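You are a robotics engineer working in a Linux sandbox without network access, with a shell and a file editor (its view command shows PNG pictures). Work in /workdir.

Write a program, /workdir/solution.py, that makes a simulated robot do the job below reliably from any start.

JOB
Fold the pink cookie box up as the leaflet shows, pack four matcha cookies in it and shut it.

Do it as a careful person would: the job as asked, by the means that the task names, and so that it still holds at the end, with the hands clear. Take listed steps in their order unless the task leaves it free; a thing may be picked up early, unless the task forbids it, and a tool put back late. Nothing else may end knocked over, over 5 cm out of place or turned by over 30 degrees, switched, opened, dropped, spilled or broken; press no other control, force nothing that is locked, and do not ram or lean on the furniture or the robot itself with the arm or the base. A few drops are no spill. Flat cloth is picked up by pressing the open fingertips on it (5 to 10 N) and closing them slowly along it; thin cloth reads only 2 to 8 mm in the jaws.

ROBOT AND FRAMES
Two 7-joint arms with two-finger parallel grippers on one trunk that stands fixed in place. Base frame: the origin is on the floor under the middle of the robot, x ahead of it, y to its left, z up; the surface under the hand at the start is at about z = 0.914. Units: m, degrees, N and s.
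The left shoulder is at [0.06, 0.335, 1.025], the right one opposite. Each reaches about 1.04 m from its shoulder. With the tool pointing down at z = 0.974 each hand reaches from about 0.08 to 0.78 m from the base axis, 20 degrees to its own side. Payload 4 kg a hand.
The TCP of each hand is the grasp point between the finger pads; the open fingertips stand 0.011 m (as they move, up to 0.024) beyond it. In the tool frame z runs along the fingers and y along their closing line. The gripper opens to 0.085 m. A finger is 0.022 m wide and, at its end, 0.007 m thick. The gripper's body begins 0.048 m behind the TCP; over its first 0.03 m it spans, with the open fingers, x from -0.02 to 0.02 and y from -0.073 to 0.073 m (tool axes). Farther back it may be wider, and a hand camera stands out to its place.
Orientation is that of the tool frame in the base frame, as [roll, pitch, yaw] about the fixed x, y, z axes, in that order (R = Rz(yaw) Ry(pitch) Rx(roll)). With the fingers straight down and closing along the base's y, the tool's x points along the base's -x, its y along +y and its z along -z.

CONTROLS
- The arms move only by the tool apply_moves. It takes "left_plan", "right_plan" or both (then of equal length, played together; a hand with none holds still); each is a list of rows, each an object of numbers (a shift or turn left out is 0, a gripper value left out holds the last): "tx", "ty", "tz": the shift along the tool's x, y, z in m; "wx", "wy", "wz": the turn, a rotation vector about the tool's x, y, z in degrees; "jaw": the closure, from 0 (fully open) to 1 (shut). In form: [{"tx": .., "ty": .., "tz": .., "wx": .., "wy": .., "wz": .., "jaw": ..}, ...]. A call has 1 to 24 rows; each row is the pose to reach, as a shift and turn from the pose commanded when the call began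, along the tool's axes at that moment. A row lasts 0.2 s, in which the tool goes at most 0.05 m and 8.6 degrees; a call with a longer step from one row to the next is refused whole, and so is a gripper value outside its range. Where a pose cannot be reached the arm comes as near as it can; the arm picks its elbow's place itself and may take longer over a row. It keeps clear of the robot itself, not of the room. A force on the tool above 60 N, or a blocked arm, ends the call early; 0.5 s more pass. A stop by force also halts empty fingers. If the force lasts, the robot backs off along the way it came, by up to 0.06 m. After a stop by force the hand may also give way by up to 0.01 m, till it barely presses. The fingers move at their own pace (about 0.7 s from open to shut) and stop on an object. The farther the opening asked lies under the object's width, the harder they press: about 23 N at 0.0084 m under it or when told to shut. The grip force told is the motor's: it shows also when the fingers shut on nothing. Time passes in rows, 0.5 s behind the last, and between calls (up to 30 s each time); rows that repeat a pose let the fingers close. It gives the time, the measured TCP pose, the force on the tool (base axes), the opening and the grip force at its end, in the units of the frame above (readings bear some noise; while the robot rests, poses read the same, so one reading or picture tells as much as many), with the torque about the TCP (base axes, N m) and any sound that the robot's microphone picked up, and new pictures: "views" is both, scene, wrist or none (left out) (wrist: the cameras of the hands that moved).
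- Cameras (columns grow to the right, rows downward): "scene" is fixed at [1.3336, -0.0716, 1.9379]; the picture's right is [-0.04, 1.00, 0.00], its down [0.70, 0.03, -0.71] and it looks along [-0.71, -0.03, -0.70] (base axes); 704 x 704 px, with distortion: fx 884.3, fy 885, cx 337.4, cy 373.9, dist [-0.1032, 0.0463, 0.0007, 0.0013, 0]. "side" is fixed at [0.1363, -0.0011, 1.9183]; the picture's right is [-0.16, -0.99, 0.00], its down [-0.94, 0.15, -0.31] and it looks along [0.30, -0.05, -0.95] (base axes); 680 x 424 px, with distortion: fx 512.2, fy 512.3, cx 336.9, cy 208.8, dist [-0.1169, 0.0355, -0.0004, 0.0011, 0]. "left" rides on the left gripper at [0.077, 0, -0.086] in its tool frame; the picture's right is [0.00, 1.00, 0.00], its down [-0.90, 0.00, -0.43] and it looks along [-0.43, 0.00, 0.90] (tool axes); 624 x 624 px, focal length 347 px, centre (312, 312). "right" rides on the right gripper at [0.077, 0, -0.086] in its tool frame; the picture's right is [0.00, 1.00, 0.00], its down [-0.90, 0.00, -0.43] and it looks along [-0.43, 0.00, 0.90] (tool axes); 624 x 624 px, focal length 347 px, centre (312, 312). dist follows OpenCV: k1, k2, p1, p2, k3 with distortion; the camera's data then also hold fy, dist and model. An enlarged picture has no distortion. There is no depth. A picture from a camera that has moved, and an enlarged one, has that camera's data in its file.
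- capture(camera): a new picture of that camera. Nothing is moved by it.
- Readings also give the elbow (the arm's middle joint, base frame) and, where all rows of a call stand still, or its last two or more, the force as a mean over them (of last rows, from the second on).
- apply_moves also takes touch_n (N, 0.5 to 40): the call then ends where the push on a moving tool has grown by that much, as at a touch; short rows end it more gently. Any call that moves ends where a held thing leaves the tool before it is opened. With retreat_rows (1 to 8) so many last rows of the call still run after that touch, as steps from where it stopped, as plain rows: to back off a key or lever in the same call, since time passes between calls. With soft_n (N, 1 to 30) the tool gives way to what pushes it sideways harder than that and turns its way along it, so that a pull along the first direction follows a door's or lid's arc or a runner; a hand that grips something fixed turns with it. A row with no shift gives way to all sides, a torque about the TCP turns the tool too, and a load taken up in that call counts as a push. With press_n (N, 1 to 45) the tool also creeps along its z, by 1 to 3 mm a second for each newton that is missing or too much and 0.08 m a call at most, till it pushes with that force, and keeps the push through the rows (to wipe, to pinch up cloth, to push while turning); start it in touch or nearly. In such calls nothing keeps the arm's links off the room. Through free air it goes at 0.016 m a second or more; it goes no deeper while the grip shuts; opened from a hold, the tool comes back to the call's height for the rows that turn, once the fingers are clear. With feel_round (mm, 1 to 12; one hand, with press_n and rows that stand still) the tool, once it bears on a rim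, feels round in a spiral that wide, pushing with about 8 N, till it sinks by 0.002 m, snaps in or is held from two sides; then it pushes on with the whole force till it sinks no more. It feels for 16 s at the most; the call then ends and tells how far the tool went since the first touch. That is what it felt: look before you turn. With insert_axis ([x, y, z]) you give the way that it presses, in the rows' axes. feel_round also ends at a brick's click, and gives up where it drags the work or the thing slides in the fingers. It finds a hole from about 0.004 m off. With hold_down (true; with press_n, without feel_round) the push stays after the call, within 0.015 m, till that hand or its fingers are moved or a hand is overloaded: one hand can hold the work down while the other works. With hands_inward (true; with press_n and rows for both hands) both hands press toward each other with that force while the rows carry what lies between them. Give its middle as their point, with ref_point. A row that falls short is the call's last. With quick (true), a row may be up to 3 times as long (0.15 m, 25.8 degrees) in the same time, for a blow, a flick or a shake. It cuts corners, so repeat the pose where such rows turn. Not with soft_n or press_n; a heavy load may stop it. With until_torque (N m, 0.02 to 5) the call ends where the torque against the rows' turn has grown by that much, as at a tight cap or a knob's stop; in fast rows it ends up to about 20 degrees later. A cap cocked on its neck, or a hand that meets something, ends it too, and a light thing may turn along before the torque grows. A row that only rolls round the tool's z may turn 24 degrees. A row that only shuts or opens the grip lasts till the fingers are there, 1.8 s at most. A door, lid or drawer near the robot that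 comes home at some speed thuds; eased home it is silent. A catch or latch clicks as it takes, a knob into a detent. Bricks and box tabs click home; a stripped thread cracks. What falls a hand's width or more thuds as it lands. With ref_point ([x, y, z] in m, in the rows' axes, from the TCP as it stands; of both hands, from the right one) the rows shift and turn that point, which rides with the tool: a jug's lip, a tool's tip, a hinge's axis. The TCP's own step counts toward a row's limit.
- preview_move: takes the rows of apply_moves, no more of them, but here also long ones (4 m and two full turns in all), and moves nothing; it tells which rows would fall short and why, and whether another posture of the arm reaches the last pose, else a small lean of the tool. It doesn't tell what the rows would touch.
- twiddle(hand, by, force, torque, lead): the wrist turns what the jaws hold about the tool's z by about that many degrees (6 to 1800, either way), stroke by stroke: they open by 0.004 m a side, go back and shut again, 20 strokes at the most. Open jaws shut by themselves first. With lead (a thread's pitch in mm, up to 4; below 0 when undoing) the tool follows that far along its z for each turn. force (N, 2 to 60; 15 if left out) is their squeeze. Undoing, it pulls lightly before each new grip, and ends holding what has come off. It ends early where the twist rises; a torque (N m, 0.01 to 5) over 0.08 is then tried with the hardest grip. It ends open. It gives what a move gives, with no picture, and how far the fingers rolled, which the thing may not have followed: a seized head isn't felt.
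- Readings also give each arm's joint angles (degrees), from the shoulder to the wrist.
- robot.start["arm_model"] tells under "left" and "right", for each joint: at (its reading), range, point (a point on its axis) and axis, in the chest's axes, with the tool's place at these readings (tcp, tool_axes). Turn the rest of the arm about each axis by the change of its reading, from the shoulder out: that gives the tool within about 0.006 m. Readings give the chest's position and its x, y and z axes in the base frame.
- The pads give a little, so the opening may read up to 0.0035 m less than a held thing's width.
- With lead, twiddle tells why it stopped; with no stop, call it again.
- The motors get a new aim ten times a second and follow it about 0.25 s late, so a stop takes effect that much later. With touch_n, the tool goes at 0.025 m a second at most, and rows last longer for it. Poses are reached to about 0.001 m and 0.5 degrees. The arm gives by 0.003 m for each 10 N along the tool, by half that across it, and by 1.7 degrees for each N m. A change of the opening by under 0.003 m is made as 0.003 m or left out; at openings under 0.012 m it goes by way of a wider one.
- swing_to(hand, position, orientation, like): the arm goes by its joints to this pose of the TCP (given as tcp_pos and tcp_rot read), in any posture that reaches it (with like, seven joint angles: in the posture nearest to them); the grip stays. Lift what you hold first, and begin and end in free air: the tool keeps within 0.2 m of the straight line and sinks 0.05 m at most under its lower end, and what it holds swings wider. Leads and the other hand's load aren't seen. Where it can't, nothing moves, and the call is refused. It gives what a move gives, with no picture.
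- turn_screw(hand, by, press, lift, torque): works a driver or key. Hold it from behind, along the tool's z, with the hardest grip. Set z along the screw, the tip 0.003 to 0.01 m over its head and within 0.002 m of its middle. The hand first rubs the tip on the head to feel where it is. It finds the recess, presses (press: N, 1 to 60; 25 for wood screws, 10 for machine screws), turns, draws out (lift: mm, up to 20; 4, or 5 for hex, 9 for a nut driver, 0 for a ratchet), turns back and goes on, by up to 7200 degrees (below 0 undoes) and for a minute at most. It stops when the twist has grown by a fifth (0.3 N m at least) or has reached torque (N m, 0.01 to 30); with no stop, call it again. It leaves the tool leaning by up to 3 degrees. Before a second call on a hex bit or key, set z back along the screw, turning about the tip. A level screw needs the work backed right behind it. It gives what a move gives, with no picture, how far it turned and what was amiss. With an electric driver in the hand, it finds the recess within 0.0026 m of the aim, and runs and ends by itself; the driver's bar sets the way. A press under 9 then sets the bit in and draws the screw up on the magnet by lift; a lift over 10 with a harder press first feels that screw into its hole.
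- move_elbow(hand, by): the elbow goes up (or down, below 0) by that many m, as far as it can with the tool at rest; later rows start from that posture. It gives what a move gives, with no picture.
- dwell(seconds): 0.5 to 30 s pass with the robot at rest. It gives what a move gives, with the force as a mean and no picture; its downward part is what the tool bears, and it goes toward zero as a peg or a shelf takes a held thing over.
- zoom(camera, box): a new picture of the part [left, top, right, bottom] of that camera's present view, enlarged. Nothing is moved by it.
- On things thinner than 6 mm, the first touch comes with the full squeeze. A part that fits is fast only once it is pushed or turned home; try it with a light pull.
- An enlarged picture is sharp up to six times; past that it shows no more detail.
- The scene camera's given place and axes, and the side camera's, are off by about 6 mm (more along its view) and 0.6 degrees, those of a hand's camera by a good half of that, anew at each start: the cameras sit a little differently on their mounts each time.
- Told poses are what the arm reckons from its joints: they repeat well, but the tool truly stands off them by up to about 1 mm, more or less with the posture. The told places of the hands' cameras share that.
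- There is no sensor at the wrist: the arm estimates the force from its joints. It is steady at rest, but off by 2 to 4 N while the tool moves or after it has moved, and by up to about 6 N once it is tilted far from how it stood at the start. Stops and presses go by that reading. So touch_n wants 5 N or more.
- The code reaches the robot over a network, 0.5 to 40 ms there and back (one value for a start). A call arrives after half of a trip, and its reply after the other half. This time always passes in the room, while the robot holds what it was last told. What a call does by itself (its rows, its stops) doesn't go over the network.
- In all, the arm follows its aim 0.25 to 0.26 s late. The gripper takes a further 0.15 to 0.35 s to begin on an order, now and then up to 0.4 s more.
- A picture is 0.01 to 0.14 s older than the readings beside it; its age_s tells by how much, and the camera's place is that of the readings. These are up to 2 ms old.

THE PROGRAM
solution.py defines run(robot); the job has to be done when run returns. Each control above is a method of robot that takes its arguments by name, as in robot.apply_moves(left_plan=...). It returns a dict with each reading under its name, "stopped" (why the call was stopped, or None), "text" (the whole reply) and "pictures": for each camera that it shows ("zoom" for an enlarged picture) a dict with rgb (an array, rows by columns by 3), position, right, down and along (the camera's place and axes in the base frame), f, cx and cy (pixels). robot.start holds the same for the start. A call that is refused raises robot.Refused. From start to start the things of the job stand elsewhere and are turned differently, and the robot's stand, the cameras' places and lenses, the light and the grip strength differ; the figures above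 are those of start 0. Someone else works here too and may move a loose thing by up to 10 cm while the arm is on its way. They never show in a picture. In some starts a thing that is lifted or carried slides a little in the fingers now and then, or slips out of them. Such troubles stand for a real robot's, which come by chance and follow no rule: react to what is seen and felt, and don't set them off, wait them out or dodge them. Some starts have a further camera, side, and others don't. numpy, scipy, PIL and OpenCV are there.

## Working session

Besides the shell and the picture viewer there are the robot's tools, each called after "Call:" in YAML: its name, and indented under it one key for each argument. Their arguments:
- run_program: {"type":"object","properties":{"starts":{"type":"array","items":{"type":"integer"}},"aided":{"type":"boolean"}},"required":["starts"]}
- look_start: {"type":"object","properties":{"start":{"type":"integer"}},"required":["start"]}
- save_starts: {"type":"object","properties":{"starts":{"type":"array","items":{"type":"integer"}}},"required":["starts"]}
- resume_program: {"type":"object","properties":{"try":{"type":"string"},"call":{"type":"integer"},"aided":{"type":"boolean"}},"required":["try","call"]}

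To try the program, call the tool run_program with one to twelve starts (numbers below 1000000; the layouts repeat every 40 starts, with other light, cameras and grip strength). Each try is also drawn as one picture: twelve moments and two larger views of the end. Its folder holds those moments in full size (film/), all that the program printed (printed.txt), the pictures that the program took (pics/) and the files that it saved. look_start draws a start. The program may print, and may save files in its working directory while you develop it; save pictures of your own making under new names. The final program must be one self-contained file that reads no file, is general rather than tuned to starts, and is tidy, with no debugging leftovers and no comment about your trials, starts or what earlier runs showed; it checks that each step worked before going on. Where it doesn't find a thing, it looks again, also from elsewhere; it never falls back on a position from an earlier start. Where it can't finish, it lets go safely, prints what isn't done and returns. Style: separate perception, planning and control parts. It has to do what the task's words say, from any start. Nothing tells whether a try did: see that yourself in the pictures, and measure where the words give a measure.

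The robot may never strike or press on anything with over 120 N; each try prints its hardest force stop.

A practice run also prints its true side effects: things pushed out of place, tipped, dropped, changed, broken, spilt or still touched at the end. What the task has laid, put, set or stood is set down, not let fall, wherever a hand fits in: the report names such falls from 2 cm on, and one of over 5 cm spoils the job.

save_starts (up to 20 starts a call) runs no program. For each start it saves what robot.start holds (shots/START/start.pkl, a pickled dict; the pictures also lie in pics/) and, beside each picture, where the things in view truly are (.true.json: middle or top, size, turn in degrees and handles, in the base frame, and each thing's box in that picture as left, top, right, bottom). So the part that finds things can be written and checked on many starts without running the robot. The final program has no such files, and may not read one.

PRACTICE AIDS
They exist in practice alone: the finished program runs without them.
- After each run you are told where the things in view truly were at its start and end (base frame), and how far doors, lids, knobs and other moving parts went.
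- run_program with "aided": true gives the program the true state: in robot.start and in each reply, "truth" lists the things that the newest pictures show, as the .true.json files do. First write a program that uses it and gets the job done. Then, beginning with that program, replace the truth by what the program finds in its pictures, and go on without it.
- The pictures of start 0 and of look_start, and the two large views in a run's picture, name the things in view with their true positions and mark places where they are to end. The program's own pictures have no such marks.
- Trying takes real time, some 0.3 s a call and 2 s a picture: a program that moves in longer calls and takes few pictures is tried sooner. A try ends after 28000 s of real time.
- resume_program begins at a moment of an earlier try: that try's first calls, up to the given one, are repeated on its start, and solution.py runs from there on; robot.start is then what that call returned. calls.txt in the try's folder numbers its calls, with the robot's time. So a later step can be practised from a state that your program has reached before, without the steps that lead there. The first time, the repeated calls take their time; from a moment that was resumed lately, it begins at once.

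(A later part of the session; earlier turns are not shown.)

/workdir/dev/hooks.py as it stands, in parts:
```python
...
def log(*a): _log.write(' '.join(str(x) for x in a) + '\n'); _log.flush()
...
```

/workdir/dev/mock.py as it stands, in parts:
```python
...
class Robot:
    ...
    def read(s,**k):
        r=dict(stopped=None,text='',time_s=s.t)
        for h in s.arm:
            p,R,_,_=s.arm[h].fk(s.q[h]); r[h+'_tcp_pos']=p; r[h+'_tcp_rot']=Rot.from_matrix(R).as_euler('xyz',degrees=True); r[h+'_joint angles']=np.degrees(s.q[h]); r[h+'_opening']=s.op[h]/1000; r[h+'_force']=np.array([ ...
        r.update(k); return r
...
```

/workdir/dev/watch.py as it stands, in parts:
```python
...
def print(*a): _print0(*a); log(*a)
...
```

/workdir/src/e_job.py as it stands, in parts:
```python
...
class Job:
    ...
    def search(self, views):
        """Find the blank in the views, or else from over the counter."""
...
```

Call:
run_program:
  starts: [0,16,18,6,9,11,14,12]
  aided: true

```text
start 0: the program ran to its end; ended at 857 s after 588 calls; force stops 0; side effects: none; picture: runs/057_start0/film.png
truly, at the start (base frame, m): pink cookie box middle [0.445, -0.122, 0.915], turned -153.0 degrees; matcha cookie middle [0.443, 0.211, 0.923], turned -16.0 degrees; pink cookie box inside top [0.446, -0.124, 0.917], turned -153.0 degrees; matcha cookie middle [0.627, 0.112, 0.923], turned 112.0 degrees; matcha cookie middle [0.365, 0.103, 0.923], turned -78.0 degrees; matcha cookie middle [0.538, 0.09, 0.923], turned 72.0 degrees; pink cookie box right back ear middle [0.403, -0.263, 0.915], turned to 0.0 degrees (shut 90.0, open 0.0); pink cookie box right side middle [0.354, -0.168, 0.915], turned to -0.0 degrees (shut 90.0, open 0.0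); pink cookie box back wall middle [0.493, -0.218, 0.915], turned to -0.0 degrees (shut 90.0, open 0.0); pink cookie box right lid wing middle [0.459, -0.352, 0.915], turned to 0.0 degrees (shut 90.0, open 0.0); pink cookie box lid middle [0.539, -0.308, 0.915], turned to 0.0 degrees (shut 90.0, open 0.0); pink cookie box right front ear middle [0.306, -0.072, 0.915], turned to -0.0 degrees (shut 90.0, open 0.0); pink cookie box left back ear middle [0.584, -0.171, 0.915], turned to 0.0 degrees (shut 90.0, open 0.0); pink cookie box left side middle [0.536, -0.076, 0.915], turned to -0.0 degrees (shut 90.0, open 0.0); pink cookie box front wall middle [0.397, -0.027, 0.915], turned to -0.0 degrees (shut 90.0, open 0.0); pink cookie box inner wall middle [0.372, 0.023, 0.915], turned to 0.0 degrees (shut 90.0, open 0.0)
truly, at the end (base frame, m): pink cookie box middle [0.462, -0.085, 0.915], turned -178.0 degrees; pink cookie box back wall middle [0.464, -0.168, 0.941], turned to 87.6 degrees (shut 90.0, open 0.0); pink cookie box left back ear middle [0.513, -0.163, 0.941], turned to 89.4 degrees (shut 90.0, open 0.0); pink cookie box right lid wing middle [0.392, -0.092, 0.944], turned to 96.3 degrees (shut 90.0, open 0.0); pink cookie box right side middle [0.385, -0.088, 0.941], turned to 89.5 degrees (shut 90.0, open 0.0); pink cookie box lid middle [0.462, -0.092, 0.963], turned to 94.0 degrees (shut 90.0, open 0.0); white rose middle [0.702, 0.536, 0.93], turned -103.0 degrees; white rose middle [0.726, 0.572, 0.942], turned -143.0 degrees; pink cookie box left lid wing middle [0.532, -0.088, 0.944], turned to 96.2 degrees (shut 90.0, open 0.0); white rose middle [0.719, 0.499, 0.93], turned -99.0 degrees; pink cookie box left side middle [0.539, -0.083,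 0.941], turned to 89.8 degrees (shut 90.0, open 0.0); pink cookie box wall top middle [0.46, -0.007, 0.965], turned to 91.8 degrees (shut 90.0, open 0.0); white rose middle [0.744, 0.523, 0.93], turned -96.0 degrees; pink cookie box lid flap middle [0.46, -0.015, 0.941], turned to 85.8 degrees (shut 90.0, open 0.0); pink cookie box inner wall middle [0.46, -0.011, 0.941], turned to 87.4 degrees (shut 90.0, open 0.0); white rose middle [0.762, 0.569, 0.943], turned -64.0 degrees
truly, parts that move: pink cookie box right back ear turns from 90 (shut) to 0 (open) degrees: 0 at the start, -25.6 to 157.6 on the way, 90.3 at the end; pink cookie box right side turns from 90 (shut) to 0 (open) degrees: -0 at the start, -0 to 145.3 on the way, 89.5 at the end; pink cookie box back wall turns from 90 (shut) to 0 (open) degrees: -0 at the start, -0.1 to 90.5 on the way, 87.6 at the end; pink cookie box right lid wing turns from 90 (shut) to 0 (open) degrees: 0 at the start, 0 to 165.6 on the way, 96.3 at the end; pink cookie box lid turns from 90 (shut) to 0 (open) degrees: 0 at the start, -1.2 to 94 on the way, 94 at the end; pink cookie box right front ear turns from 90 (shut) to 0 (open) degrees: -0 at the start, -25.6 to 150.3 on the way, 89.6 at the end; pink cookie box left back ear turns from 90 (shut) to 0 (open) degrees: 0 at the start, -27.9 to 157.9 on the way, 89.4 at the end; pink cookie box left side turns from 90 (shut) to 0 (open) degrees: -0 at the start, -0 to 146.5 on the way, 89.8 at the end
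The box is folded, packed with four cookies and shut.

start 16: the program ran to its end; ended at 788 s after 521 calls; force stops 0; side effects: none; picture: runs/057_start16/film.png
truly, at the start (base frame, m): pink cookie box middle [0.53, -0.106, 0.915], turned 160.0 degrees; matcha cookie middle [0.543, 0.199, 0.923], turned -11.0 degrees; pink cookie box inside top [0.53, -0.108, 0.917], turned 160.0 degrees; matcha cookie middle [0.621, 0.165, 0.923], turned 54.0 degrees; matcha cookie middle [0.705, 0.22, 0.923], turned 100.0 degrees; matcha cookie middle [0.463, 0.116, 0.923], turned -63.0 degrees; pink cookie box right back ear middle [0.399, -0.171, 0.915], turned to 0.0 degrees (shut 90.0, open 0.0); pink cookie box right side middle [0.435, -0.071, 0.915], turned to -0.0 degrees (shut 90.0, open 0.0); pink cookie box right lid wing middle [0.372, -0.274, 0.915], turned to 0.0 degrees (shut 90.0, open 0.0); pink cookie box back wall middle [0.494, -0.206, 0.915], turned to -0.0 degrees (shut 90.0, open 0.0); pink cookie box right front ear middle [0.472, 0.03, 0.915], turned to -0.0 degrees (shut 90.0, open 0.0); pink cookie box lid middle [0.459, -0.302, 0.915], turned to -0.0 degrees (shut 90.0, open 0.0); pink cookie box front wall middle [0.567, -0.006, 0.915], turned to -0.0 degrees (shut 90.0, open 0.0); pink cookie box wall top middle [0.577, 0.021, 0.915], turned to -0.0 degrees (shut 90.0, open 0.0); pink cookie box left back ear middle [0.589, -0.241, 0.915], turned to 0.0 degrees (shut 90.0, open 0.0); pink cookie box left side middle [0.626, -0.141, 0.915], turned to -0.0 degrees (shut 90.0, open 0.0)
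truly, at the end (base frame, m): pink cookie box middle [0.5, -0.086, 0.915], turned 179.0 degrees; pink cookie box inside top [0.5, -0.088, 0.917], turned 179.0 degrees; pink cookie box back wall middle [0.498, -0.169, 0.941], turned to 87.6 degrees (shut 90.0, open 0.0); pink cookie box left back ear middle [0.547, -0.166, 0.941], turned to 89.4 degrees (shut 90.0, open 0.0); pink cookie box right lid wing middle [0.43, -0.089, 0.945], turned to 97.0 degrees (shut 90.0, open 0.0); pink cookie box right side middle [0.423, -0.085, 0.941], turned to 89.5 degrees (shut 90.0, open 0.0); pink cookie box lid middle [0.5, -0.094, 0.964], turned to 93.5 degrees (shut 90.0, open 0.0); pink cookie box left lid wing middle [0.569, -0.092, 0.945], turned to 96.8 degrees (shut 90.0, open 0.0); pink cookie box left side middle [0.576, -0.088, 0.941], turned to 89.4 degrees (shut 90.0, open 0.0); pink cookie box wall top middle [0.501, -0.008, 0.966], turned to 85.4 degrees (shut 90.0, open 0.0); pink cookie box lid flap middle [0.501, -0.016, 0.942], turned to 86.2 degrees (shut 90.0, open 0.0)
truly, parts that move: pink cookie box right back ear turns from 90 (shut) to 0 (open) degrees: 0 at the start, -24.3 to 156.9 on the way, 90.4 at the end; pink cookie box right side turns from 90 (shut) to 0 (open) degrees: -0 at the start, -0 to 144.9 on the way, 89.5 at the end; pink cookie box right lid wing turns from 90 (shut) to 0 (open) degrees: 0 at the start, 0 to 166.7 on the way, 97 at the end; pink cookie box back wall turns from 90 (shut) to 0 (open) degrees: -0 at the start, -0.1 to 90.5 on the way, 87.6 at the end; pink cookie box right front ear turns from 90 (shut) to 0 (open) degrees: -0 at the start, -24.4 to 148.7 on the way, 89.6 at the end; pink cookie box lid turns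 from 90 (shut) to 0 (open) degrees: -0 at the start, -0.3 to 93.5 on the way, 93.5 at the end; pink cookie box front wall turns from 90 (shut) to 0 (open) degrees: -0 at the start, -0 to 90.6 on the way, 89.4 at the end; pink cookie box wall top turns from 90 (shut) to 0 (open) degrees: -0 at the start, -0 to 98.2 on the way, 85.4 at the end
The box is folded, packed with four cookies and shut.

start 18: the program ran to its end; ended at 808 s after 527 calls; force stops 0; side effects: none; picture: runs/057_start18/film.png
truly, at the start (base frame, m): pink cookie box middle [0.496, -0.177, 0.915], turned 165.0 degrees; matcha cookie middle [0.527, 0.176, 0.923], turned 63.0 degrees; pink cookie box inside top [0.496, -0.179, 0.917], turned 165.0 degrees; matcha cookie middle [0.441, 0.109, 0.923], turned -21.0 degrees; matcha cookie middle [0.399, 0.019, 0.923], turned -73.0 degrees; matcha cookie middle [0.605, 0.157, 0.923], turned 91.0 degrees; pink cookie box right back ear middle [0.37, -0.253, 0.915], turned to 0.0 degrees (shut 90.0, open 0.0); pink cookie box right side middle [0.398, -0.15, 0.915], turned to -0.0 degrees (shut 90.0, open 0.0); pink cookie box back wall middle [0.468, -0.28, 0.915], turned to -0.0 degrees (shut 90.0, open 0.0); pink cookie box right lid wing middle [0.352, -0.357, 0.915], turned to 0.0 degrees (shut 90.0, open 0.0); pink cookie box lid middle [0.441, -0.378, 0.915], turned to 0.0 degrees (shut 90.0, open 0.0); pink cookie box right front ear middle [0.427, -0.047, 0.915], turned to -0.0 degrees (shut 90.0, open 0.0); pink cookie box left back ear middle [0.566, -0.307, 0.915], turned to 0.0 degrees (shut 90.0, open 0.0); pink cookie box left side middle [0.594, -0.204, 0.915], turned to -0.0 degrees (shut 90.0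, open 0.0); pink cookie box front wall middle [0.525, -0.074, 0.915], turned to -0.0 degrees (shut 90.0, open 0.0); pink cookie box left lid wing middle [0.528, -0.405, 0.915], turned to 0.0 degrees (shut 90.0, open 0.0)
truly, at the end (base frame, m): pink cookie box middle [0.457, -0.13, 0.915], turned -180.0 degrees; pink cookie box inside top [0.457, -0.132, 0.917], turned -180.0 degrees; pink cookie box back wall middle [0.457, -0.213, 0.941], turned to 87.6 degrees (shut 90.0, open 0.0); pink cookie box left back ear middle [0.506, -0.208, 0.941], turned to 89.4 degrees (shut 90.0, open 0.0); pink cookie box right lid wing middle [0.387, -0.135, 0.945], turned to 97.1 degrees (shut 90.0, open 0.0); pink cookie box lid middle [0.457, -0.137, 0.964], turned to 93.7 degrees (shut 90.0, open 0.0); pink cookie box right side middle [0.38, -0.131, 0.941], turned to 89.8 degrees (shut 90.0, open 0.0); white rose middle [0.702, 0.486, 0.93], turned -103.0 degrees; white rose middle [0.726, 0.522, 0.942], turned -143.0 degrees; pink cookie box left lid wing middle [0.527, -0.134, 0.945], turned to 96.1 degrees (shut 90.0, open 0.0); pink cookie box left side middle [0.533, -0.13, 0.941], turned to 89.5 degrees (shut 90.0, open 0.0); white rose middle [0.719, 0.449, 0.93], turned -99.0 degrees; pink cookie box wall top middle [0.456, -0.052, 0.966], turned to 84.4 degrees (shut 90.0, open 0.0); pink cookie box lid flap middle [0.456, -0.06, 0.942], turned to 86.1 degrees (shut 90.0, open 0.0); pink cookie box inner wall middle [0.456, -0.056, 0.941], turned to 94.7 degrees (shut 90.0, open 0.0); pink cookie box front wall middle [0.456, -0.048, 0.941], turned to 89.4 degrees (shut 90.0, open 0.0)
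truly, parts that move: pink cookie box right back ear turns from 90 (shut) to 0 (open) degrees: 0 at the start, -27.6 to 155.9 on the way, 89.4 at the end; pink cookie box right side turns from 90 (shut) to 0 (open) degrees: -0 at the start, -0 to 146.1 on the way, 89.8 at the end; pink cookie box back wall turns from 90 (shut) to 0 (open) degrees: -0 at the start, -0.2 to 90.5 on the way, 87.6 at the end; pink cookie box right lid wing turns from 90 (shut) to 0 (open) degrees: 0 at the start, 0 to 166.8 on the way, 97.1 at the end; pink cookie box lid turns from 90 (shut) to 0 (open) degrees: 0 at the start, -0.3 to 93.7 on the way, 93.7 at the end; pink cookie box right front ear turns from 90 (shut) to 0 (open) degrees: -0 at the start, -27.7 to 149.7 on the way, 89.6 at the end; pink cookie box left back ear turns from 90 (shut) to 0 (open) degrees: 0 at the start, -27.9 to 158 on the way, 89.4 at the end; pink cookie box left side turns from 90 (shut) to 0 (open) degrees: -0 at the start, -0 to 146.5 on the way, 89.5 at the end
The box is folded, packed with four cookies and shut.

start 6: the program ran to its end; ended at 792 s after 530 calls; force stops 0; side effects: none; picture: runs/057_start6/film.png
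truly, at the start (base frame, m): pink cookie box middle [0.48, -0.193, 0.915], turned 150.0 degrees; matcha cookie middle [0.644, 0.153, 0.923], turned 108.0 degrees; pink cookie box inside top [0.479, -0.195, 0.917], turned 150.0 degrees; matcha cookie middle [0.417, 0.086, 0.923], turned -97.0 degrees; matcha cookie middle [0.494, 0.093, 0.923], turned -24.0 degrees; matcha cookie middle [0.576, 0.072, 0.923], turned 50.0 degrees; pink cookie box right side middle [0.392, -0.143, 0.915], turned to -0.0 degrees (shut 90.0, open 0.0); pink cookie box right front ear middle [0.445, -0.05, 0.915], turned to -0.0 degrees (shut 90.0, open 0.0); pink cookie box right back ear middle [0.339, -0.236, 0.915], turned to 0.0 degrees (shut 90.0, open 0.0); pink cookie box back wall middle [0.427, -0.286, 0.915], turned to -0.0 degrees (shut 90.0, open 0.0); pink cookie box front wall middle [0.533, -0.101, 0.915], turned to -0.0 degrees (shut 90.0, open 0.0); pink cookie box right lid wing middle [0.296, -0.332, 0.915], turned to 0.0 degrees (shut 90.0, open 0.0); pink cookie box wall top middle [0.547, -0.076, 0.915], turned to -0.0 degrees (shut 90.0, open 0.0); pink cookie box inner wall middle [0.561, -0.052, 0.915], turned to -0.0 degrees (shut 90.0, open 0.0); pink cookie box lid middle [0.377, -0.374, 0.915], turned to 0.0 degrees (shut 90.0, open 0.0); pink cookie box left side middle [0.569, -0.244, 0.915], turned to -0.0 degrees (shut 90.0, open 0.0)
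truly, at the end (base frame, m): pink cookie box middle [0.481, -0.109, 0.915], turned -180.0 degrees; pink cookie box back wall middle [0.481, -0.192, 0.941], turned to 87.6 degrees (shut 90.0, open 0.0); pink cookie box left back ear middle [0.53, -0.187, 0.941], turned to 89.4 degrees (shut 90.0, open 0.0); pink cookie box right lid wing middle [0.411, -0.113, 0.945], turned to 97.4 degrees (shut 90.0, open 0.0); pink cookie box right side middle [0.404, -0.109, 0.941], turned to 89.7 degrees (shut 90.0, open 0.0); pink cookie box lid middle [0.481, -0.116, 0.964], turned to 93.4 degrees (shut 90.0, open 0.0); pink cookie box left lid wing middle [0.551, -0.113, 0.945], turned to 94.4 degrees (shut 90.0, open 0.0); pink cookie box left side middle [0.558, -0.109, 0.941], turned to 89.4 degrees (shut 90.0, open 0.0); pink cookie box wall top middle [0.481, -0.03, 0.965], turned to 92.0 degrees (shut 90.0, open 0.0); pink cookie box lid flap middle [0.481, -0.039, 0.942], turned to 86.3 degrees (shut 90.0, open 0.0); white rose middle [0.752, 0.436, 0.93], turned -103.0 degrees; pink cookie box inner wall middle [0.481, -0.034, 0.941], turned to 87.2 degrees (shut 90.0, open 0.0); white rose middle [0.776, 0.472, 0.942], turned -143.0 degrees; pink cookie box front wall middle [0.481, -0.027, 0.941], turned to 89.4 degrees (shut 90.0, open 0.0)
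truly, parts that move: pink cookie box right side turns from 90 (shut) to 0 (open) degrees: -0 at the start, -0 to 146.5 on the way, 89.7 at the end; pink cookie box right front ear turns from 90 (shut) to 0 (open) degrees: -0 at the start, -27.9 to 149.1 on the way, 89.6 at the end; pink cookie box right back ear turns from 90 (shut) to 0 (open) degrees: 0 at the start, -27.9 to 156.4 on the way, 90.1 at the end; pink cookie box back wall turns from 90 (shut) to 0 (open) degrees: -0 at the start, -0.2 to 90.5 on the way, 87.6 at the end; pink cookie box front wall turns from 90 (shut) to 0 (open) degrees: -0 at the start, -0 to 90.5 on the way, 89.4 at the end; pink cookie box right lid wing turns from 90 (shut) to 0 (open) degrees: 0 at the start, 0 to 167.4 on the way, 97.4 at the end; pink cookie box wall top turns from 90 (shut) to 0 (open) degrees: -0 at the start, -0 to 98 on the way, 92 at the end; pink cookie box inner wall turns from 90 (shut) to 0 (open) degrees: -0 at the start, -0 to 109.5 on the way, 87.2 at the end
The box is folded, packed with four cookies and shut.

start 9: the program ran to its end; ended at 845 s after 562 calls; force stops 0; side effects: none; picture: runs/057_start9/film.png
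truly, at the start (base frame, m): pink cookie box middle [0.465, -0.21, 0.915], turned 170.0 degrees; matcha cookie middle [0.564, 0.045, 0.923], turned 114.0 degrees; pink cookie box inside top [0.464, -0.212, 0.917], turned 170.0 degrees; matcha cookie middle [0.306, 0.033, 0.923], turned -62.0 degrees; matcha cookie middle [0.476, 0.022, 0.923], turned 50.0 degrees; matcha cookie middle [0.398, 0.042, 0.923], turned -9.0 degrees; pink cookie box right front ear middle [0.382, -0.087, 0.915], turned to -0.0 degrees (shut 90.0, open 0.0); pink cookie box inner wall middle [0.492, -0.049, 0.915], turned to 0.0 degrees (shut 90.0, open 0.0); pink cookie box right back ear middle [0.347, -0.298, 0.915], turned to 0.0 degrees (shut 90.0, open 0.0); pink cookie box right side middle [0.364, -0.193, 0.915], turned to -0.0 degrees (shut 90.0, open 0.0); pink cookie box wall top middle [0.487, -0.077, 0.915], turned to -0.0 degrees (shut 90.0, open 0.0); pink cookie box back wall middle [0.447, -0.315, 0.915], turned to -0.0 degrees (shut 90.0, open 0.0); pink cookie box front wall middle [0.482, -0.105, 0.915], turned to -0.0 degrees (shut 90.0, open 0.0); pink cookie box right lid wing middle [0.339, -0.404, 0.915], turned to 0.0 degrees (shut 90.0, open 0.0); pink cookie box lid middle [0.43, -0.416, 0.915], turned to 0.0 degrees (shut 90.0, open 0.0); pink cookie box left back ear middle [0.547, -0.332, 0.915], turned to 0.0 degrees (shut 90.0, open 0.0)
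truly, at the end (base frame, m): pink cookie box middle [0.388, -0.118, 0.915], turned 180.0 degrees; pink cookie box right back ear middle [0.339, -0.196, 0.941], turned to 89.4 degrees (shut 90.0, open 0.0); pink cookie box back wall middle [0.388, -0.2, 0.941], turned to 87.6 degrees (shut 90.0, open 0.0); pink cookie box left back ear middle [0.437, -0.196, 0.941], turned to 89.4 degrees (shut 90.0, open 0.0); pink cookie box lid middle [0.388, -0.125, 0.964], turned to 93.5 degrees (shut 90.0, open 0.0); pink cookie box right lid wing middle [0.318, -0.122, 0.945], turned to 96.3 degrees (shut 90.0, open 0.0); pink cookie box right side middle [0.311, -0.117, 0.941], turned to 89.4 degrees (shut 90.0, open 0.0); pink cookie box left lid wing middle [0.458, -0.122, 0.945], turned to 95.9 degrees (shut 90.0, open 0.0); white rose middle [0.676, 0.422, 0.942], turned -143.0 degrees; pink cookie box left side middle [0.465, -0.118, 0.941], turned to 89.5 degrees (shut 90.0, open 0.0); white rose middle [0.652, 0.386, 0.93], turned -103.0 degrees; pink cookie box wall top middle [0.388, -0.039, 0.966], turned to 85.2 degrees (shut 90.0, open 0.0); pink cookie box lid flap middle [0.388, -0.048, 0.942], turned to 86.2 degrees (shut 90.0, open 0.0); pink cookie box inner wall middle [0.388, -0.043, 0.941], turned to 94.0 degrees (shut 90.0, open 0.0); white rose middle [0.712, 0.419, 0.943], turned -64.0 degrees; pink cookie box front wall middle [0.389, -0.036, 0.941], turned to 89.4 degrees (shut 90.0, open 0.0)
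truly, parts that move: pink cookie box right front ear turns from 90 (shut) to 0 (open) degrees: -0 at the start, -24.3 to 148.6 on the way, 89.6 at the end; pink cookie box inner wall turns from 90 (shut) to 0 (open) degrees: 0 at the start, 0 to 109.5 on the way, 94 at the end; pink cookie box right back ear turns from 90 (shut) to 0 (open) degrees: 0 at the start, -24.3 to 157.5 on the way, 89.4 at the end; pink cookie box right side turns from 90 (shut) to 0 (open) degrees: -0 at the start, -0 to 144.9 on the way, 89.4 at the end; pink cookie box wall top turns from 90 (shut) to 0 (open) degrees: -0 at the start, -0 to 98.1 on the way, 85.2 at the end; pink cookie box back wall turns from 90 (shut) to 0 (open) degrees: -0 at the start, -0.1 to 90.5 on the way, 87.6 at the end; pink cookie box front wall turns from 90 (shut) to 0 (open) degrees: -0 at the start, -0 to 90.5 on the way, 89.4 at the end; pink cookie box right lid wing turns from 90 (shut) to 0 (open) degrees: 0 at the start, 0 to 165.6 on the way, 96.3 at the end
The box is folded, packed with four cookies and shut.

start 11: the program ran to its end; ended at 793 s after 531 calls; force stops 0; side effects: none; picture: runs/057_start11/film.png
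truly, at the start (base frame, m): pink cookie box middle [0.479, -0.003, 0.915], turned 169.0 degrees; matcha cookie middle [0.526, 0.222, 0.923], turned 50.0 degrees; pink cookie box inside top [0.478, -0.004, 0.917], turned 169.0 degrees; matcha cookie middle [0.566, 0.301, 0.923], turned 102.0 degrees; matcha cookie middle [0.375, 0.224, 0.923], turned -1.0 degrees; matcha cookie middle [0.428, 0.315, 0.923], turned -115.0 degrees; pink cookie box right side middle [0.379, 0.016, 0.915], turned to -0.0 degrees (shut 90.0, open 0.0); pink cookie box front wall middle [0.499, 0.102, 0.915], turned to -0.0 degrees (shut 90.0, open 0.0); pink cookie box back wall middle [0.459, -0.108, 0.915], turned to -0.0 degrees (shut 90.0, open 0.0); pink cookie box left side middle [0.579, -0.022, 0.915], turned to -0.0 degrees (shut 90.0, open 0.0); pink cookie box right front ear middle [0.399, 0.122, 0.915], turned to -0.0 degrees (shut 90.0, open 0.0); pink cookie box wall top middle [0.504, 0.13, 0.915], turned to -0.0 degrees (shut 90.0, open 0.0); pink cookie box right back ear middle [0.359, -0.088, 0.915], turned to 0.0 degrees (shut 90.0, open 0.0); pink cookie box inner wall middle [0.509, 0.157, 0.915], turned to 0.0 degrees (shut 90.0, open 0.0); pink cookie box left front ear middle [0.599, 0.084, 0.915], turned to -0.0 degrees (shut 90.0, open 0.0); pink cookie box left back ear middle [0.558, -0.126, 0.915], turned to 0.0 degrees (shut 90.0, open 0.0)
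truly, at the end (base frame, m): pink cookie box middle [0.453, 0.019, 0.915], turned -180.0 degrees; white rose middle [0.702, 0.586, 0.93], turned -103.0 degrees; pink cookie box back wall middle [0.454, -0.064, 0.941], turned to 87.6 degrees (shut 90.0, open 0.0); pink cookie box wall top middle [0.453, 0.098, 0.966], turned to 86.3 degrees (shut 90.0, open 0.0); pink cookie box front wall middle [0.453, 0.101, 0.941], turned to 89.4 degrees (shut 90.0, open 0.0); white rose middle [0.726, 0.622, 0.942], turned -143.0 degrees; pink cookie box inner wall middle [0.453, 0.094, 0.941], turned to 92.9 degrees (shut 90.0, open 0.0); pink cookie box left back ear middle [0.502, -0.059, 0.941], turned to 89.6 degrees (shut 90.0, open 0.0); pink cookie box lid flap middle [0.453, 0.089, 0.943], turned to 86.4 degrees (shut 90.0, open 0.0); white rose middle [0.719, 0.549, 0.93], turned -99.0 degrees; pink cookie box left front ear middle [0.501, 0.098, 0.941], turned to 89.6 degrees (shut 90.0, open 0.0); pink cookie box right lid wing middle [0.384, 0.015, 0.945], turned to 97.4 degrees (shut 90.0, open 0.0); pink cookie box lid middle [0.453, 0.012, 0.964], turned to 93.3 degrees (shut 90.0, open 0.0); pink cookie box right side middle [0.377, 0.019, 0.941], turned to 89.4 degrees (shut 90.0, open 0.0); white rose middle [0.744, 0.573, 0.93], turned -96.0 degrees; white rose middle [0.762, 0.619, 0.943], turned -64.0 degrees
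truly, parts that move: pink cookie box right side turns from 90 (shut) to 0 (open) degrees: -0 at the start, -0 to 145.5 on the way, 89.4 at the end; pink cookie box front wall turns from 90 (shut) to 0 (open) degrees: -0 at the start, -0 to 90.5 on the way, 89.4 at the end; pink cookie box back wall turns from 90 (shut) to 0 (open) degrees: -0 at the start, -0.1 to 90.5 on the way, 87.6 at the end; pink cookie box left side turns from 90 (shut) to 0 (open) degrees: -0 at the start, -0 to 145.8 on the way, 89.4 at the end; pink cookie box right front ear turns from 90 (shut) to 0 (open) degrees: -0 at the start, -26.1 to 150.2 on the way, 89.6 at the end; pink cookie box wall top turns from 90 (shut) to 0 (open) degrees: -0 at the start, -0 to 98.2 on the way, 86.3 at the end; pink cookie box right back ear turns from 90 (shut) to 0 (open) degrees: 0 at the start, -26 to 157.5 on the way, 90.1 at the end; pink cookie box inner wall turns from 90 (shut) to 0 (open) degrees: 0 at the start, 0 to 100.2 on the way, 92.9 at the end
The box is folded, packed with four cookies and shut.

start 14: the program ran to its end; ended at 811 s after 539 calls; force stops 0; side effects: none; picture: runs/057_start14/film.png
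truly, at the start (base frame, m): pink cookie box middle [0.635, -0.144, 0.915], turned -174.0 degrees; matcha cookie middle [0.543, 0.089, 0.923], turned -17.0 degrees; pink cookie box inside top [0.636, -0.146, 0.917], turned -174.0 degrees; matcha cookie middle [0.626, 0.072, 0.923], turned 50.0 degrees; matcha cookie middle [0.463, 0.04, 0.923], turned -71.0 degrees; matcha cookie middle [0.706, 0.072, 0.923], turned 120.0 degrees; pink cookie box right side middle [0.534, -0.155, 0.915], turned to -0.0 degrees (shut 90.0, open 0.0); pink cookie box right front ear middle [0.523, -0.048, 0.915], turned to -0.0 degrees (shut 90.0, open 0.0); pink cookie box right back ear middle [0.546, -0.261, 0.915], turned to 0.0 degrees (shut 90.0, open 0.0); pink cookie box inner wall middle [0.618, 0.018, 0.915], turned to 0.0 degrees (shut 90.0, open 0.0); pink cookie box front wall middle [0.624, -0.038, 0.915], turned to -0.0 degrees (shut 90.0, open 0.0); pink cookie box wall top middle [0.621, -0.01, 0.915], turned to -0.0 degrees (shut 90.0, open 0.0); pink cookie box right lid wing middle [0.568, -0.364, 0.915], turned to 0.0 degrees (shut 90.0, open 0.0); pink cookie box back wall middle [0.647, -0.25, 0.915], turned to -0.0 degrees (shut 90.0, open 0.0)
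truly, at the end (base frame, m): pink cookie box middle [0.496, -0.11, 0.915], turned -180.0 degrees; pink cookie box inside top [0.496, -0.112, 0.917], turned -180.0 degrees; pink cookie box right back ear middle [0.448, -0.189, 0.941], turned to 89.4 degrees (shut 90.0, open 0.0); pink cookie box back wall middle [0.497, -0.192, 0.941], turned to 87.5 degrees (shut 90.0, open 0.0); pink cookie box right lid wing middle [0.426, -0.114, 0.945], turned to 96.6 degrees (shut 90.0, open 0.0); pink cookie box left back ear middle [0.546, -0.188, 0.941], turned to 89.4 degrees (shut 90.0, open 0.0); pink cookie box right side middle [0.42, -0.11, 0.941], turned to 89.5 degrees (shut 90.0, open 0.0); pink cookie box lid middle [0.496, -0.117, 0.965], turned to 93.2 degrees (shut 90.0, open 0.0); pink cookie box left lid wing middle [0.566, -0.113, 0.945], turned to 95.6 degrees (shut 90.0, open 0.0); pink cookie box left side middle [0.573, -0.109, 0.941], turned to 89.4 degrees (shut 90.0, open 0.0); pink cookie box wall top middle [0.496, -0.031, 0.966], turned to 84.8 degrees (shut 90.0, open 0.0); pink cookie box lid flap middle [0.496, -0.04, 0.943], turned to 86.6 degrees (shut 90.0, open 0.0); pink cookie box inner wall middle [0.496, -0.035, 0.941], turned to 94.4 degrees (shut 90.0, open 0.0)
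truly, parts that move: pink cookie box right side turns from 90 (shut) to 0 (open) degrees: -0 at the start, -0 to 145.2 on the way, 89.5 at the end; pink cookie box right front ear turns from 90 (shut) to 0 (open) degrees: -0 at the start, -25.4 to 149.1 on the way, 89.6 at the end; pink cookie box right back ear turns from 90 (shut) to 0 (open) degrees: 0 at the start, -25.4 to 155.7 on the way, 89.4 at the end; pink cookie box inner wall turns from 90 (shut) to 0 (open) degrees: 0 at the start, 0 to 110.1 on the way, 94.4 at the end; pink cookie box front wall turns from 90 (shut) to 0 (open) degrees: -0 at the start, -0 to 90.6 on the way, 89.4 at the end; pink cookie box wall top turns from 90 (shut) to 0 (open) degrees: -0 at the start, -0 to 98.3 on the way, 84.8 at the end; pink cookie box right lid wing turns from 90 (shut) to 0 (open) degrees: 0 at the start, 0 to 166.2 on the way, 96.6 at the end; pink cookie box back wall turns from 90 (shut) to 0 (open) degrees: -0 at the start, -0.1 to 90.5 on the way, 87.5 at the end
The box is folded, packed with four cookies and shut.

start 12: the program ran to its end; ended at 783 s after 517 calls; force stops 0; side effects: none; picture: runs/057_start12/film.png
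truly, at the start (base frame, m): pink cookie box middle [0.483, -0.129, 0.915], turned -180.0 degrees; matcha cookie middle [0.307, 0.119, 0.923], turned -90.0 degrees; pink cookie box inside top [0.483, -0.13, 0.917], turned -180.0 degrees; matcha cookie middle [0.383, 0.128, 0.923], turned -28.0 degrees; matcha cookie middle [0.573, 0.133, 0.923], turned 120.0 degrees; matcha cookie middle [0.474, 0.123, 0.923], turned 50.0 degrees; pink cookie box right side middle [0.381, -0.129, 0.915], turned to -0.0 degrees (shut 90.0, open 0.0); pink cookie box right back ear middle [0.382, -0.235, 0.915], turned to 0.0 degrees (shut 90.0, open 0.0); pink cookie box back wall middle [0.483, -0.236, 0.915], turned to -0.0 degrees (shut 90.0, open 0.0); pink cookie box right front ear middle [0.381, -0.021, 0.915], turned to -0.0 degrees (shut 90.0, open 0.0); pink cookie box front wall middle [0.483, -0.022, 0.915], turned to -0.0 degrees (shut 90.0, open 0.0); pink cookie box left side middle [0.585, -0.129, 0.915], turned to -0.0 degrees (shut 90.0, open 0.0); pink cookie box left back ear middle [0.585, -0.235, 0.915], turned to 0.0 degrees (shut 90.0, open 0.0); pink cookie box wall top middle [0.483, 0.006, 0.915], turned to -0.0 degrees (shut 90.0, open 0.0); pink cookie box right lid wing middle [0.392, -0.34, 0.915], turned to 0.0 degrees (shut 90.0, open 0.0); pink cookie box lid middle [0.483, -0.337, 0.915], turned to 0.0 degrees (shut 90.0, open 0.0)
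truly, at the end (base frame, m): pink cookie box middle [0.408, -0.126, 0.915], turned 179.0 degrees; pink cookie box inside top [0.408, -0.128, 0.917], turned 179.0 degrees; pink cookie box right back ear middle [0.358, -0.204, 0.941], turned to 89.5 degrees (shut 90.0, open 0.0); pink cookie box back wall middle [0.406, -0.209, 0.941], turned to 87.6 degrees (shut 90.0, open 0.0); pink cookie box left back ear middle [0.455, -0.206, 0.941], turned to 89.4 degrees (shut 90.0, open 0.0); white rose middle [0.652, 0.486, 0.93], turned -103.0 degrees; white rose middle [0.676, 0.522, 0.942], turned -143.0 degrees; pink cookie box lid middle [0.408, -0.133, 0.964], turned to 93.4 degrees (shut 90.0, open 0.0); pink cookie box right lid wing middle [0.338, -0.129, 0.945], turned to 96.9 degrees (shut 90.0, open 0.0); pink cookie box right side middle [0.331, -0.125, 0.941], turned to 89.4 degrees (shut 90.0, open 0.0); pink cookie box left lid wing middle [0.478, -0.132, 0.945], turned to 96.5 degrees (shut 90.0, open 0.0); white rose middle [0.669, 0.449, 0.93], turned -99.0 degrees; pink cookie box left side middle [0.485, -0.128, 0.941], turned to 89.4 degrees (shut 90.0, open 0.0); white rose middle [0.712, 0.519, 0.943], turned -64.0 degrees; white rose middle [0.694, 0.473, 0.93], turned -96.0 degrees; pink cookie box wall top middle [0.41, -0.048, 0.966], turned to 89.0 degrees (shut 90.0, open 0.0)
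truly, parts that move: pink cookie box right side turns from 90 (shut) to 0 (open) degrees: -0 at the start, -0 to 145.5 on the way, 89.4 at the end; pink cookie box right back ear turns from 90 (shut) to 0 (open) degrees: 0 at the start, -26.1 to 160.6 on the way, 89.5 at the end; pink cookie box back wall turns from 90 (shut) to 0 (open) degrees: -0 at the start, -0.1 to 90.5 on the way, 87.6 at the end; pink cookie box right front ear turns from 90 (shut) to 0 (open) degrees: -0 at the start, -26.1 to 151.3 on the way, 89.6 at the end; pink cookie box front wall turns from 90 (shut) to 0 (open) degrees: -0 at the start, -0 to 90.5 on the way, 89.4 at the end; pink cookie box left side turns from 90 (shut) to 0 (open) degrees: -0 at the start, -0 to 146.6 on the way, 89.4 at the end; pink cookie box left back ear turns from 90 (shut) to 0 (open) degrees: 0 at the start, -27.9 to 157.9 on the way, 89.4 at the end; pink cookie box wall top turns from 90 (shut) to 0 (open) degrees: -0 at the start, -0 to 98.2 on the way, 89 at the end
The box is folded, packed with four cookies and shut.
```

```bash
cd /workdir && rm -rf /tmp/src_v3 && cp -r src /tmp/src_v3 && cat > dev/scan.py <<'E'
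import sys,glob,re
for d in sorted(glob.glob('/workdir/runs/%s*'%sys.argv[1])):
    L=open(d+'/log.txt').read().split('\n'); print('==',d.split('/')[-1],len(L))
    for l in L:
        m=re.search(r'err (\S+) (\S+) (\S+)',l); big=m and (abs(float(m[1]))>3.2 or abs(float(m[2]))>3.2 or abs(float(m[3]))>1.2)
        fe=[x for x in re.findall(r'(\w+)=(-?\d+)/(-?\d+)',l) if abs(int(x[1])-int(x[2]))>7 and x[0] not in('wt','iw')]
        ck=[int(x) for x in re.findall(r'~(\d+)',l) if int(x)>5] if ' cookies pack' in l or 'cookies surv' in l else []
        if 'FAIL' in l or ' S ' in l+' ' or '!' in l and not l.rstrip().endswith('click, click') or big or fe or ck or 'Stopped' in l: print(l[:int(sys.argv[2]) if sys.argv[2:] else 150])
E
python3 dev/scan.py 057
```

```text
== 057_start0 82
   ! 361 fold_front_wall/roll_front_wall  stopped in row 4 (left hand): the held thing left the tool; the commanded pose is now the measured one
   ! 364 fold_front_wall/roll_front_wall  stopped in row 5 (left hand): the held thing left the tool; the commanded pose is now the measured one
457 #115 hold/approach OK (456 -102 -0.4) err 3.5 -0.4 -0.4 0.98 [197, 247, 108]  iw=99/90
617 #156 pack_cookies/place_cookie OK (457 -104 -0.2) err 3.7 -0.8 -0.5 0.91 [92, 240, 139]  iw=99/90
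638 #164 pack_cookies/place_cookie OK (455 -104 -0.2) err 1.8 -0.9 -0.5 0.88 [73, 214, 131]  iw=99/90 nfe=82/90 ffe=84/90
   ! 660 place_cookie/carry_cookie  stopped in row 12 (left hand): the held thing left the tool; the commanded pose is now the measured one
661 #172 cookies pack [-91, 208, 0]~1 [27, -31, 3]~3 [-29, -30, 3]~0 [8, 97, 0]~10
680 #177 pack_cookies/place_cookie OK (454 -104 -0.2) err 0.8 -0.1 -0.5 0.93 [60, 230, 91]  iw=99/90 nfe=82/90
   ! 706 pack_cookies/pick_cookie  stopped in row 3 (left hand): the held thing left the tool; the commanded pose is now the measured one
716 #185 pack_cookies/place_cookie OK (462 -88 2.3) err -0.0 -1.8 -0.5 0.92 [70, 238, 79]  iw=99/87 ns=70/90 nfe=82/90 ffe=79/90
742 #193 pack_cookies/place_cookie OK (463 -87 2.1) err 1.0 -0.6 -0.6 0.88 [53, 248, 165]  iw=99/87 ns=73/90 nfe=83/90 ffe=82/90
819 #208 shut_lid/tuck_lid OK (464 -85 1.1) err 1.8 0.1 -0.4 0.96 [119, 138, 108]  iw=99/87 bw=87/87 lid=87/88 flap=99/90
846 #211 attempt/shut_lid OK (464 -85 1.2) err 1.8 -0.0 -0.4 0.85 [100, 133, 116]  iw=99/87 bw=87/88 lid=93/94 flap=98/86 fwg=93/96
== 057_start11 74
   ! 353 fold_front_wall/roll_front_wall  stopped in row 3 (left hand): the held thing left the tool; the commanded pose is now the measured one
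   ! 357 fold_front_wall/roll_front_wall  stopped in row 3 (left hand): the held thing left the tool; the commanded pose is now the measured one
   ! 358 fold_front_wall/roll_front_wall  stopped in row 1 (left hand): the held thing left the tool; the commanded pose is now the measured one
366 #97 attempt/fold_front_wall OK (454 -2 -0.9) err 0.0 0.1 0.1 0.83 [52, 184, 70]  fw=90/90 wt=84/81 iw=95/98 ns=67/89 nfe=84/90 nbe=98/91
727 #192 shut_lid/take_over_lid OK (453 17 0.4) err 0.0 -0.6 0.1 0.80 [81, 122, 100] S bw=90/89 lid=69/70 ns=68/89 fbe=79/90
752 #195 shut_lid/tuck_lid OK (453 19 0.4) err -0.4 -0.1 0.2 0.85 [134, 135, 101] S bw=87/87 lid=87/88 flap=92/90 ns=89/89 nfe=81/90 fwg=89/96 fbe=76/
783 #198 attempt/shut_lid OK (453 19 0.3) err -0.5 0.4 0.1 0.89 [114, 155, 114]  bw=87/88 lid=94/93 nwg=93/97 nfe=83/90 fwg=88/96 ffe=86/90 fbe=75/90
== 057_start12 69
185 #49 fold_sides/fold_by_edge OK (405 -121 -0.8) err 0.8 1.4 -0.1 0.85 [93, 143, 116]  ns=79/87 fs=26/25
215 #52 fold_sides/fold_by_edge OK (405 -122 -1.0) err 0.3 1.1 -0.1 0.87 [162, 126, 104]  ns=79/87 fs=88/87 ffe=-14/-14 fbe=-14/-14
218 #55 fold_ear/approach OK (405 -122 -1.0) err 0.5 1.2 -0.1 0.87 [171, 127, 144]  ns=79/87
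235 #58 fold_ears/fold_ear OK (405 -122 -1.1) err 0.4 1.1 -0.1 0.89 [182, 128, 123]  ns=79/87 fs=82/81 fbe=92/92
240 #61 fold_ear/approach OK (405 -123 -1.3) err 0.1 0.8 -0.3 0.85 [94, 155, 146] S ns=87/87 nfe=-13/-12 fbe=95/92
318 #85 fold_front_wall/level_ears OK (407 -125 -1.0) err 0.1 -1.3 0.1 0.90 [109, 187, 134]  ns=79/87 fs=88/88
321 #88 fold_by_edge/approach OK (407 -123 -1.0) err -0.1 0.4 0.1 0.94 [42, 162, 179]  ns=79/87
339 #91 fold_front_wall/fold_by_edge OK (407 -124 -1.1) err 0.3 -0.9 0.0 0.95 [0, 120, 162]  fw=38/38 wt=0/7 ns=79/87
374 #97 attempt/fold_front_wall OK (407 -122 -0.9) err -0.1 1.3 -0.2 0.96 [54, 170, 112]  fw=92/90 wt=86/81 iw=97/98 ns=79/89 nfe=85/90 nbe=101/94
484 #121 fold_by_edge/approach OK (406 -125 -0.9) err -0.8 -0.2 -0.1 0.88 [88, 78, 94]  fw=86 fs=113/90
500 #124 fold_flap_and_wings/fold_by_edge OK (406 -126 -0.3) err -0.5 -0.0 -0.1 0.90 [101, 79, 88]  nwg=22/23 fs=112/90
520 #127 fold_flap_and_wings/fold_by_edge OK (407 -127 -0.4) err 0.3 -0.1 -0.2 0.87 [79, 87, 67]  nwg=97/98 fs=110/90 ffe=73
610 #150 pack_cookies/place_cookie OK (408 -128 -0.7) err 0.2 -1.6 -0.3 0.96 [152, 138, 171]  iw=97/90 ns=79/89 ffe=76/90
630 #158 pack_cookies/place_cookie OK (407 -127 -0.7) err -0.3 -1.1 -0.2 0.90 [62, 156, 194]  iw=97/90 ns=79/89
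650 #166 pack_cookies/place_cookie OK (408 -127 -0.7) err 0.1 -0.8 -0.3 0.97 [88, 144, 135]  iw=97/90 ns=79/89 nfe=83/90 ffe=82/90
670 #174 pack_cookies/place_cookie OK (408 -127 -0.6) err 0.0 -0.3 -0.2 0.92 [66, 153, 193]  iw=97/90 ns=79/89 nfe=84/90 ffe=82/90
682 #180 stop_box/approach OK (408 -128 -0.7) err 0.7 -1.4 -0.1 0.94 [225, 167, 229]  iw=97/90 ns=90 nfe=80/90 ffe=88/90
695 #183 bend_lid/approach OK (407 -127 -0.8) err -0.4 0.2 0.0 0.98 [62, 16, 169]  iw=97/90 nfe=81/90
722 #186 shut_lid/take_over_lid OK (407 -127 -1.2) err -0.2 -0.7 -0.2 0.90 [93, 139, 50]  iw=97/90 bw=90/89 lid=70/71 ns=79/89
744 #189 shut_lid/tuck_lid OK (408 -127 -1.3) err 0.3 -0.8 -0.1 0.89 [120, 136, 77]  iw=97/90 bw=87/87 lid=88/87 flap=92/91 ns=90/89 nfe=81/90
771 #192 attempt/shut_lid OK (408 -127 -1.3) err 0.3 -0.2 -0.0 0.84 [86, 134, 121]  iw=97/90 bw=87/88 lid=92/93 ns=80/89 nfe=84/90 nbe=78 fwg=93/96
== 057_start14 74
20 #1 survey/search OK (631 -145 6.2) err -4.0 -0.5 0.2 0.91 [90, 87, 273, 311] 
   ! 371 fold_front_wall/roll_front_wall  stopped in row 2 (left hand): the held thing left the tool; the commanded pose is now the measured one
   ! 374 fold_front_wall/roll_front_wall  stopped in row 5 (left hand): the held thing left the tool; the commanded pose is now the measured one
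   ! 376 fold_front_wall/roll_front_wall  stopped in row 3 (left hand): the held thing left the tool; the commanded pose is now the measured one
== 057_start16 72
162 #46 fold_by_edge/approach OK (498 -118 -0.4) err 0.3 2.9 -0.2 0.78 [106, 85, 58] S
224 #58 fold_ears/fold_ear OK (498 -121 -1.5) err 0.3 1.8 -0.3 0.85 [186, 80, 79]  nbe=0/-11 fs=81/81 fbe=92/92
325 #91 fold_front_wall/fold_by_edge OK (499 -122 -1.2) err -0.1 0.2 -0.3 0.75 [0, 103, 125] S fw=41/40
   ! 355 fold_front_wall/roll_front_wall  stopped in row 3 (left hand): the held thing left the tool; the commanded pose is now the measured one
726 #192 shut_lid/take_over_lid OK (500 -87 -0.9) err 0.3 -0.8 -0.7 0.77 [86, 143, 3] S wt=76/85 bw=91/89 lid=67/70
== 057_start18 72
   ! 367 fold_front_wall/roll_front_wall  stopped in row 5 (left hand): the held thing left the tool; the commanded pose is now the measured one
380 #97 attempt/fold_front_wall OK (458 -211 -1.1) err -0.0 1.0 0.0 0.91 [94, 108, 62]  fw=92/90 wt=86/76 iw=97/103 ns=75/90 nfe=93/90 ffe=85/90
631 #156 pack_cookies/place_cookie OK (456 -133 0.4) err -0.6 -1.3 0.3 0.93 [123, 95, 143]  ns=77/90
651 #164 pack_cookies/place_cookie OK (456 -133 0.5) err -0.4 -1.4 0.3 0.83 [60, 127, 148]  flap=67 ns=77/90 nfe=83/90
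745 #192 shut_lid/take_over_lid OK (456 -132 0.6) err -0.2 -1.3 0.0 0.86 [88, 133, 33]  bw=90/90 lid=68/69 ns=75/90 nwg=105/98 fwg=89/97
769 #195 shut_lid/tuck_lid OK (457 -131 0.7) err 0.1 -1.0 0.4 0.88 [127, 144, 96]  bw=87/87 lid=88/88 flap=92/90 ns=91/90 nwg=105/97 nfe=83/90 nbe=82/
798 #198 attempt/shut_lid OK (456 -131 0.6) err -0.6 -0.2 0.3 0.93 [99, 180, 86]  bw=87/88 lid=94/94 nwg=105/97 fwg=89/96
== 057_start6 71
730 #192 shut_lid/take_over_lid OK (482 -111 0.0) err 1.3 -0.4 -0.1 0.83 [87, 144, 39]  wt=81/92 bw=91/89 lid=66/69 nwg=82/98
754 #195 shut_lid/tuck_lid OK (482 -108 0.0) err 1.0 1.0 0.0 0.83 [117, 118, 89]  wt=81/92 bw=87/87 lid=88/87 flap=88/91 ns=82/90 nwg=79/98 fwg=94/94
782 #198 attempt/shut_lid OK (482 -109 0.1) err 1.3 -0.2 0.1 0.96 [92, 139, 125]  wt=81/92 bw=89/88 lid=91/93 ns=89/90 nwg=79/97
== 057_start9 71
288 #67 hold/approach OK (388 -215 -1.5) err -0.6 0.8 -0.4 0.86 [129, 243, 168]  nfe=-0/-11
298 #70 fold_ear/approach OK (391 -214 -1.5) err 2.1 1.9 -0.4 0.87 [104, 183, 148]  nfe=-1/-11
407 #97 attempt/fold_front_wall OK (391 -214 -1.2) err 0.8 1.1 -0.2 0.83 [58, 169, 115]  fw=90/90 wt=84/76 iw=95/103 ns=90/90 nfe=82/90 ffe=85/90
430 #100 pinch/approach OK (388 -215 -1.2) err -1.6 0.9 -0.3 0.88 [80, 310, 155]  nfe=82/90
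498 #115 hold/approach OK (391 -120 -0.3) err 3.3 -0.1 -0.5 0.89 [180, 244, 119]  fw=87/89 nbe=90/91 fbe=90/91
688 #164 pack_cookies/place_cookie OK (390 -121 -0.0) err 1.6 1.4 -0.3 0.88 [77, 288, 121]  ns=91/89 nfe=83/90 nbe=83/91
743 #186 stop_box/approach OK (391 -121 0.0) err 2.3 0.9 -0.2 0.88 [151, 334, 234]  nfe=82/90
756 #189 bend_lid/approach OK (389 -122 -0.1) err 1.0 0.7 -0.4 0.92 [66, 317, 195]  nfe=82/90
783 #192 shut_lid/take_over_lid OK (389 -120 -0.3) err 1.2 0.4 -0.2 0.83 [83, 131, 65]  bw=90/89 lid=68/69 nfe=72 fwg=93/96 fbe=80/91
806 #195 shut_lid/tuck_lid OK (389 -117 -0.6) err 1.1 0.7 -0.2 0.90 [127, 157, 70]  bw=87/87 lid=87/87 flap=75/91 nwg=91/96 nfe=83/90 fwg=88/96 ffe=89
835 #198 attempt/shut_lid OK (390 -117 -0.6) err 1.5 0.7 -0.3 0.96 [96, 181, 80]  bw=88/88 lid=90/94 flap=75/86 nfe=83/90 fwg=90/96 fbe=80/89
```

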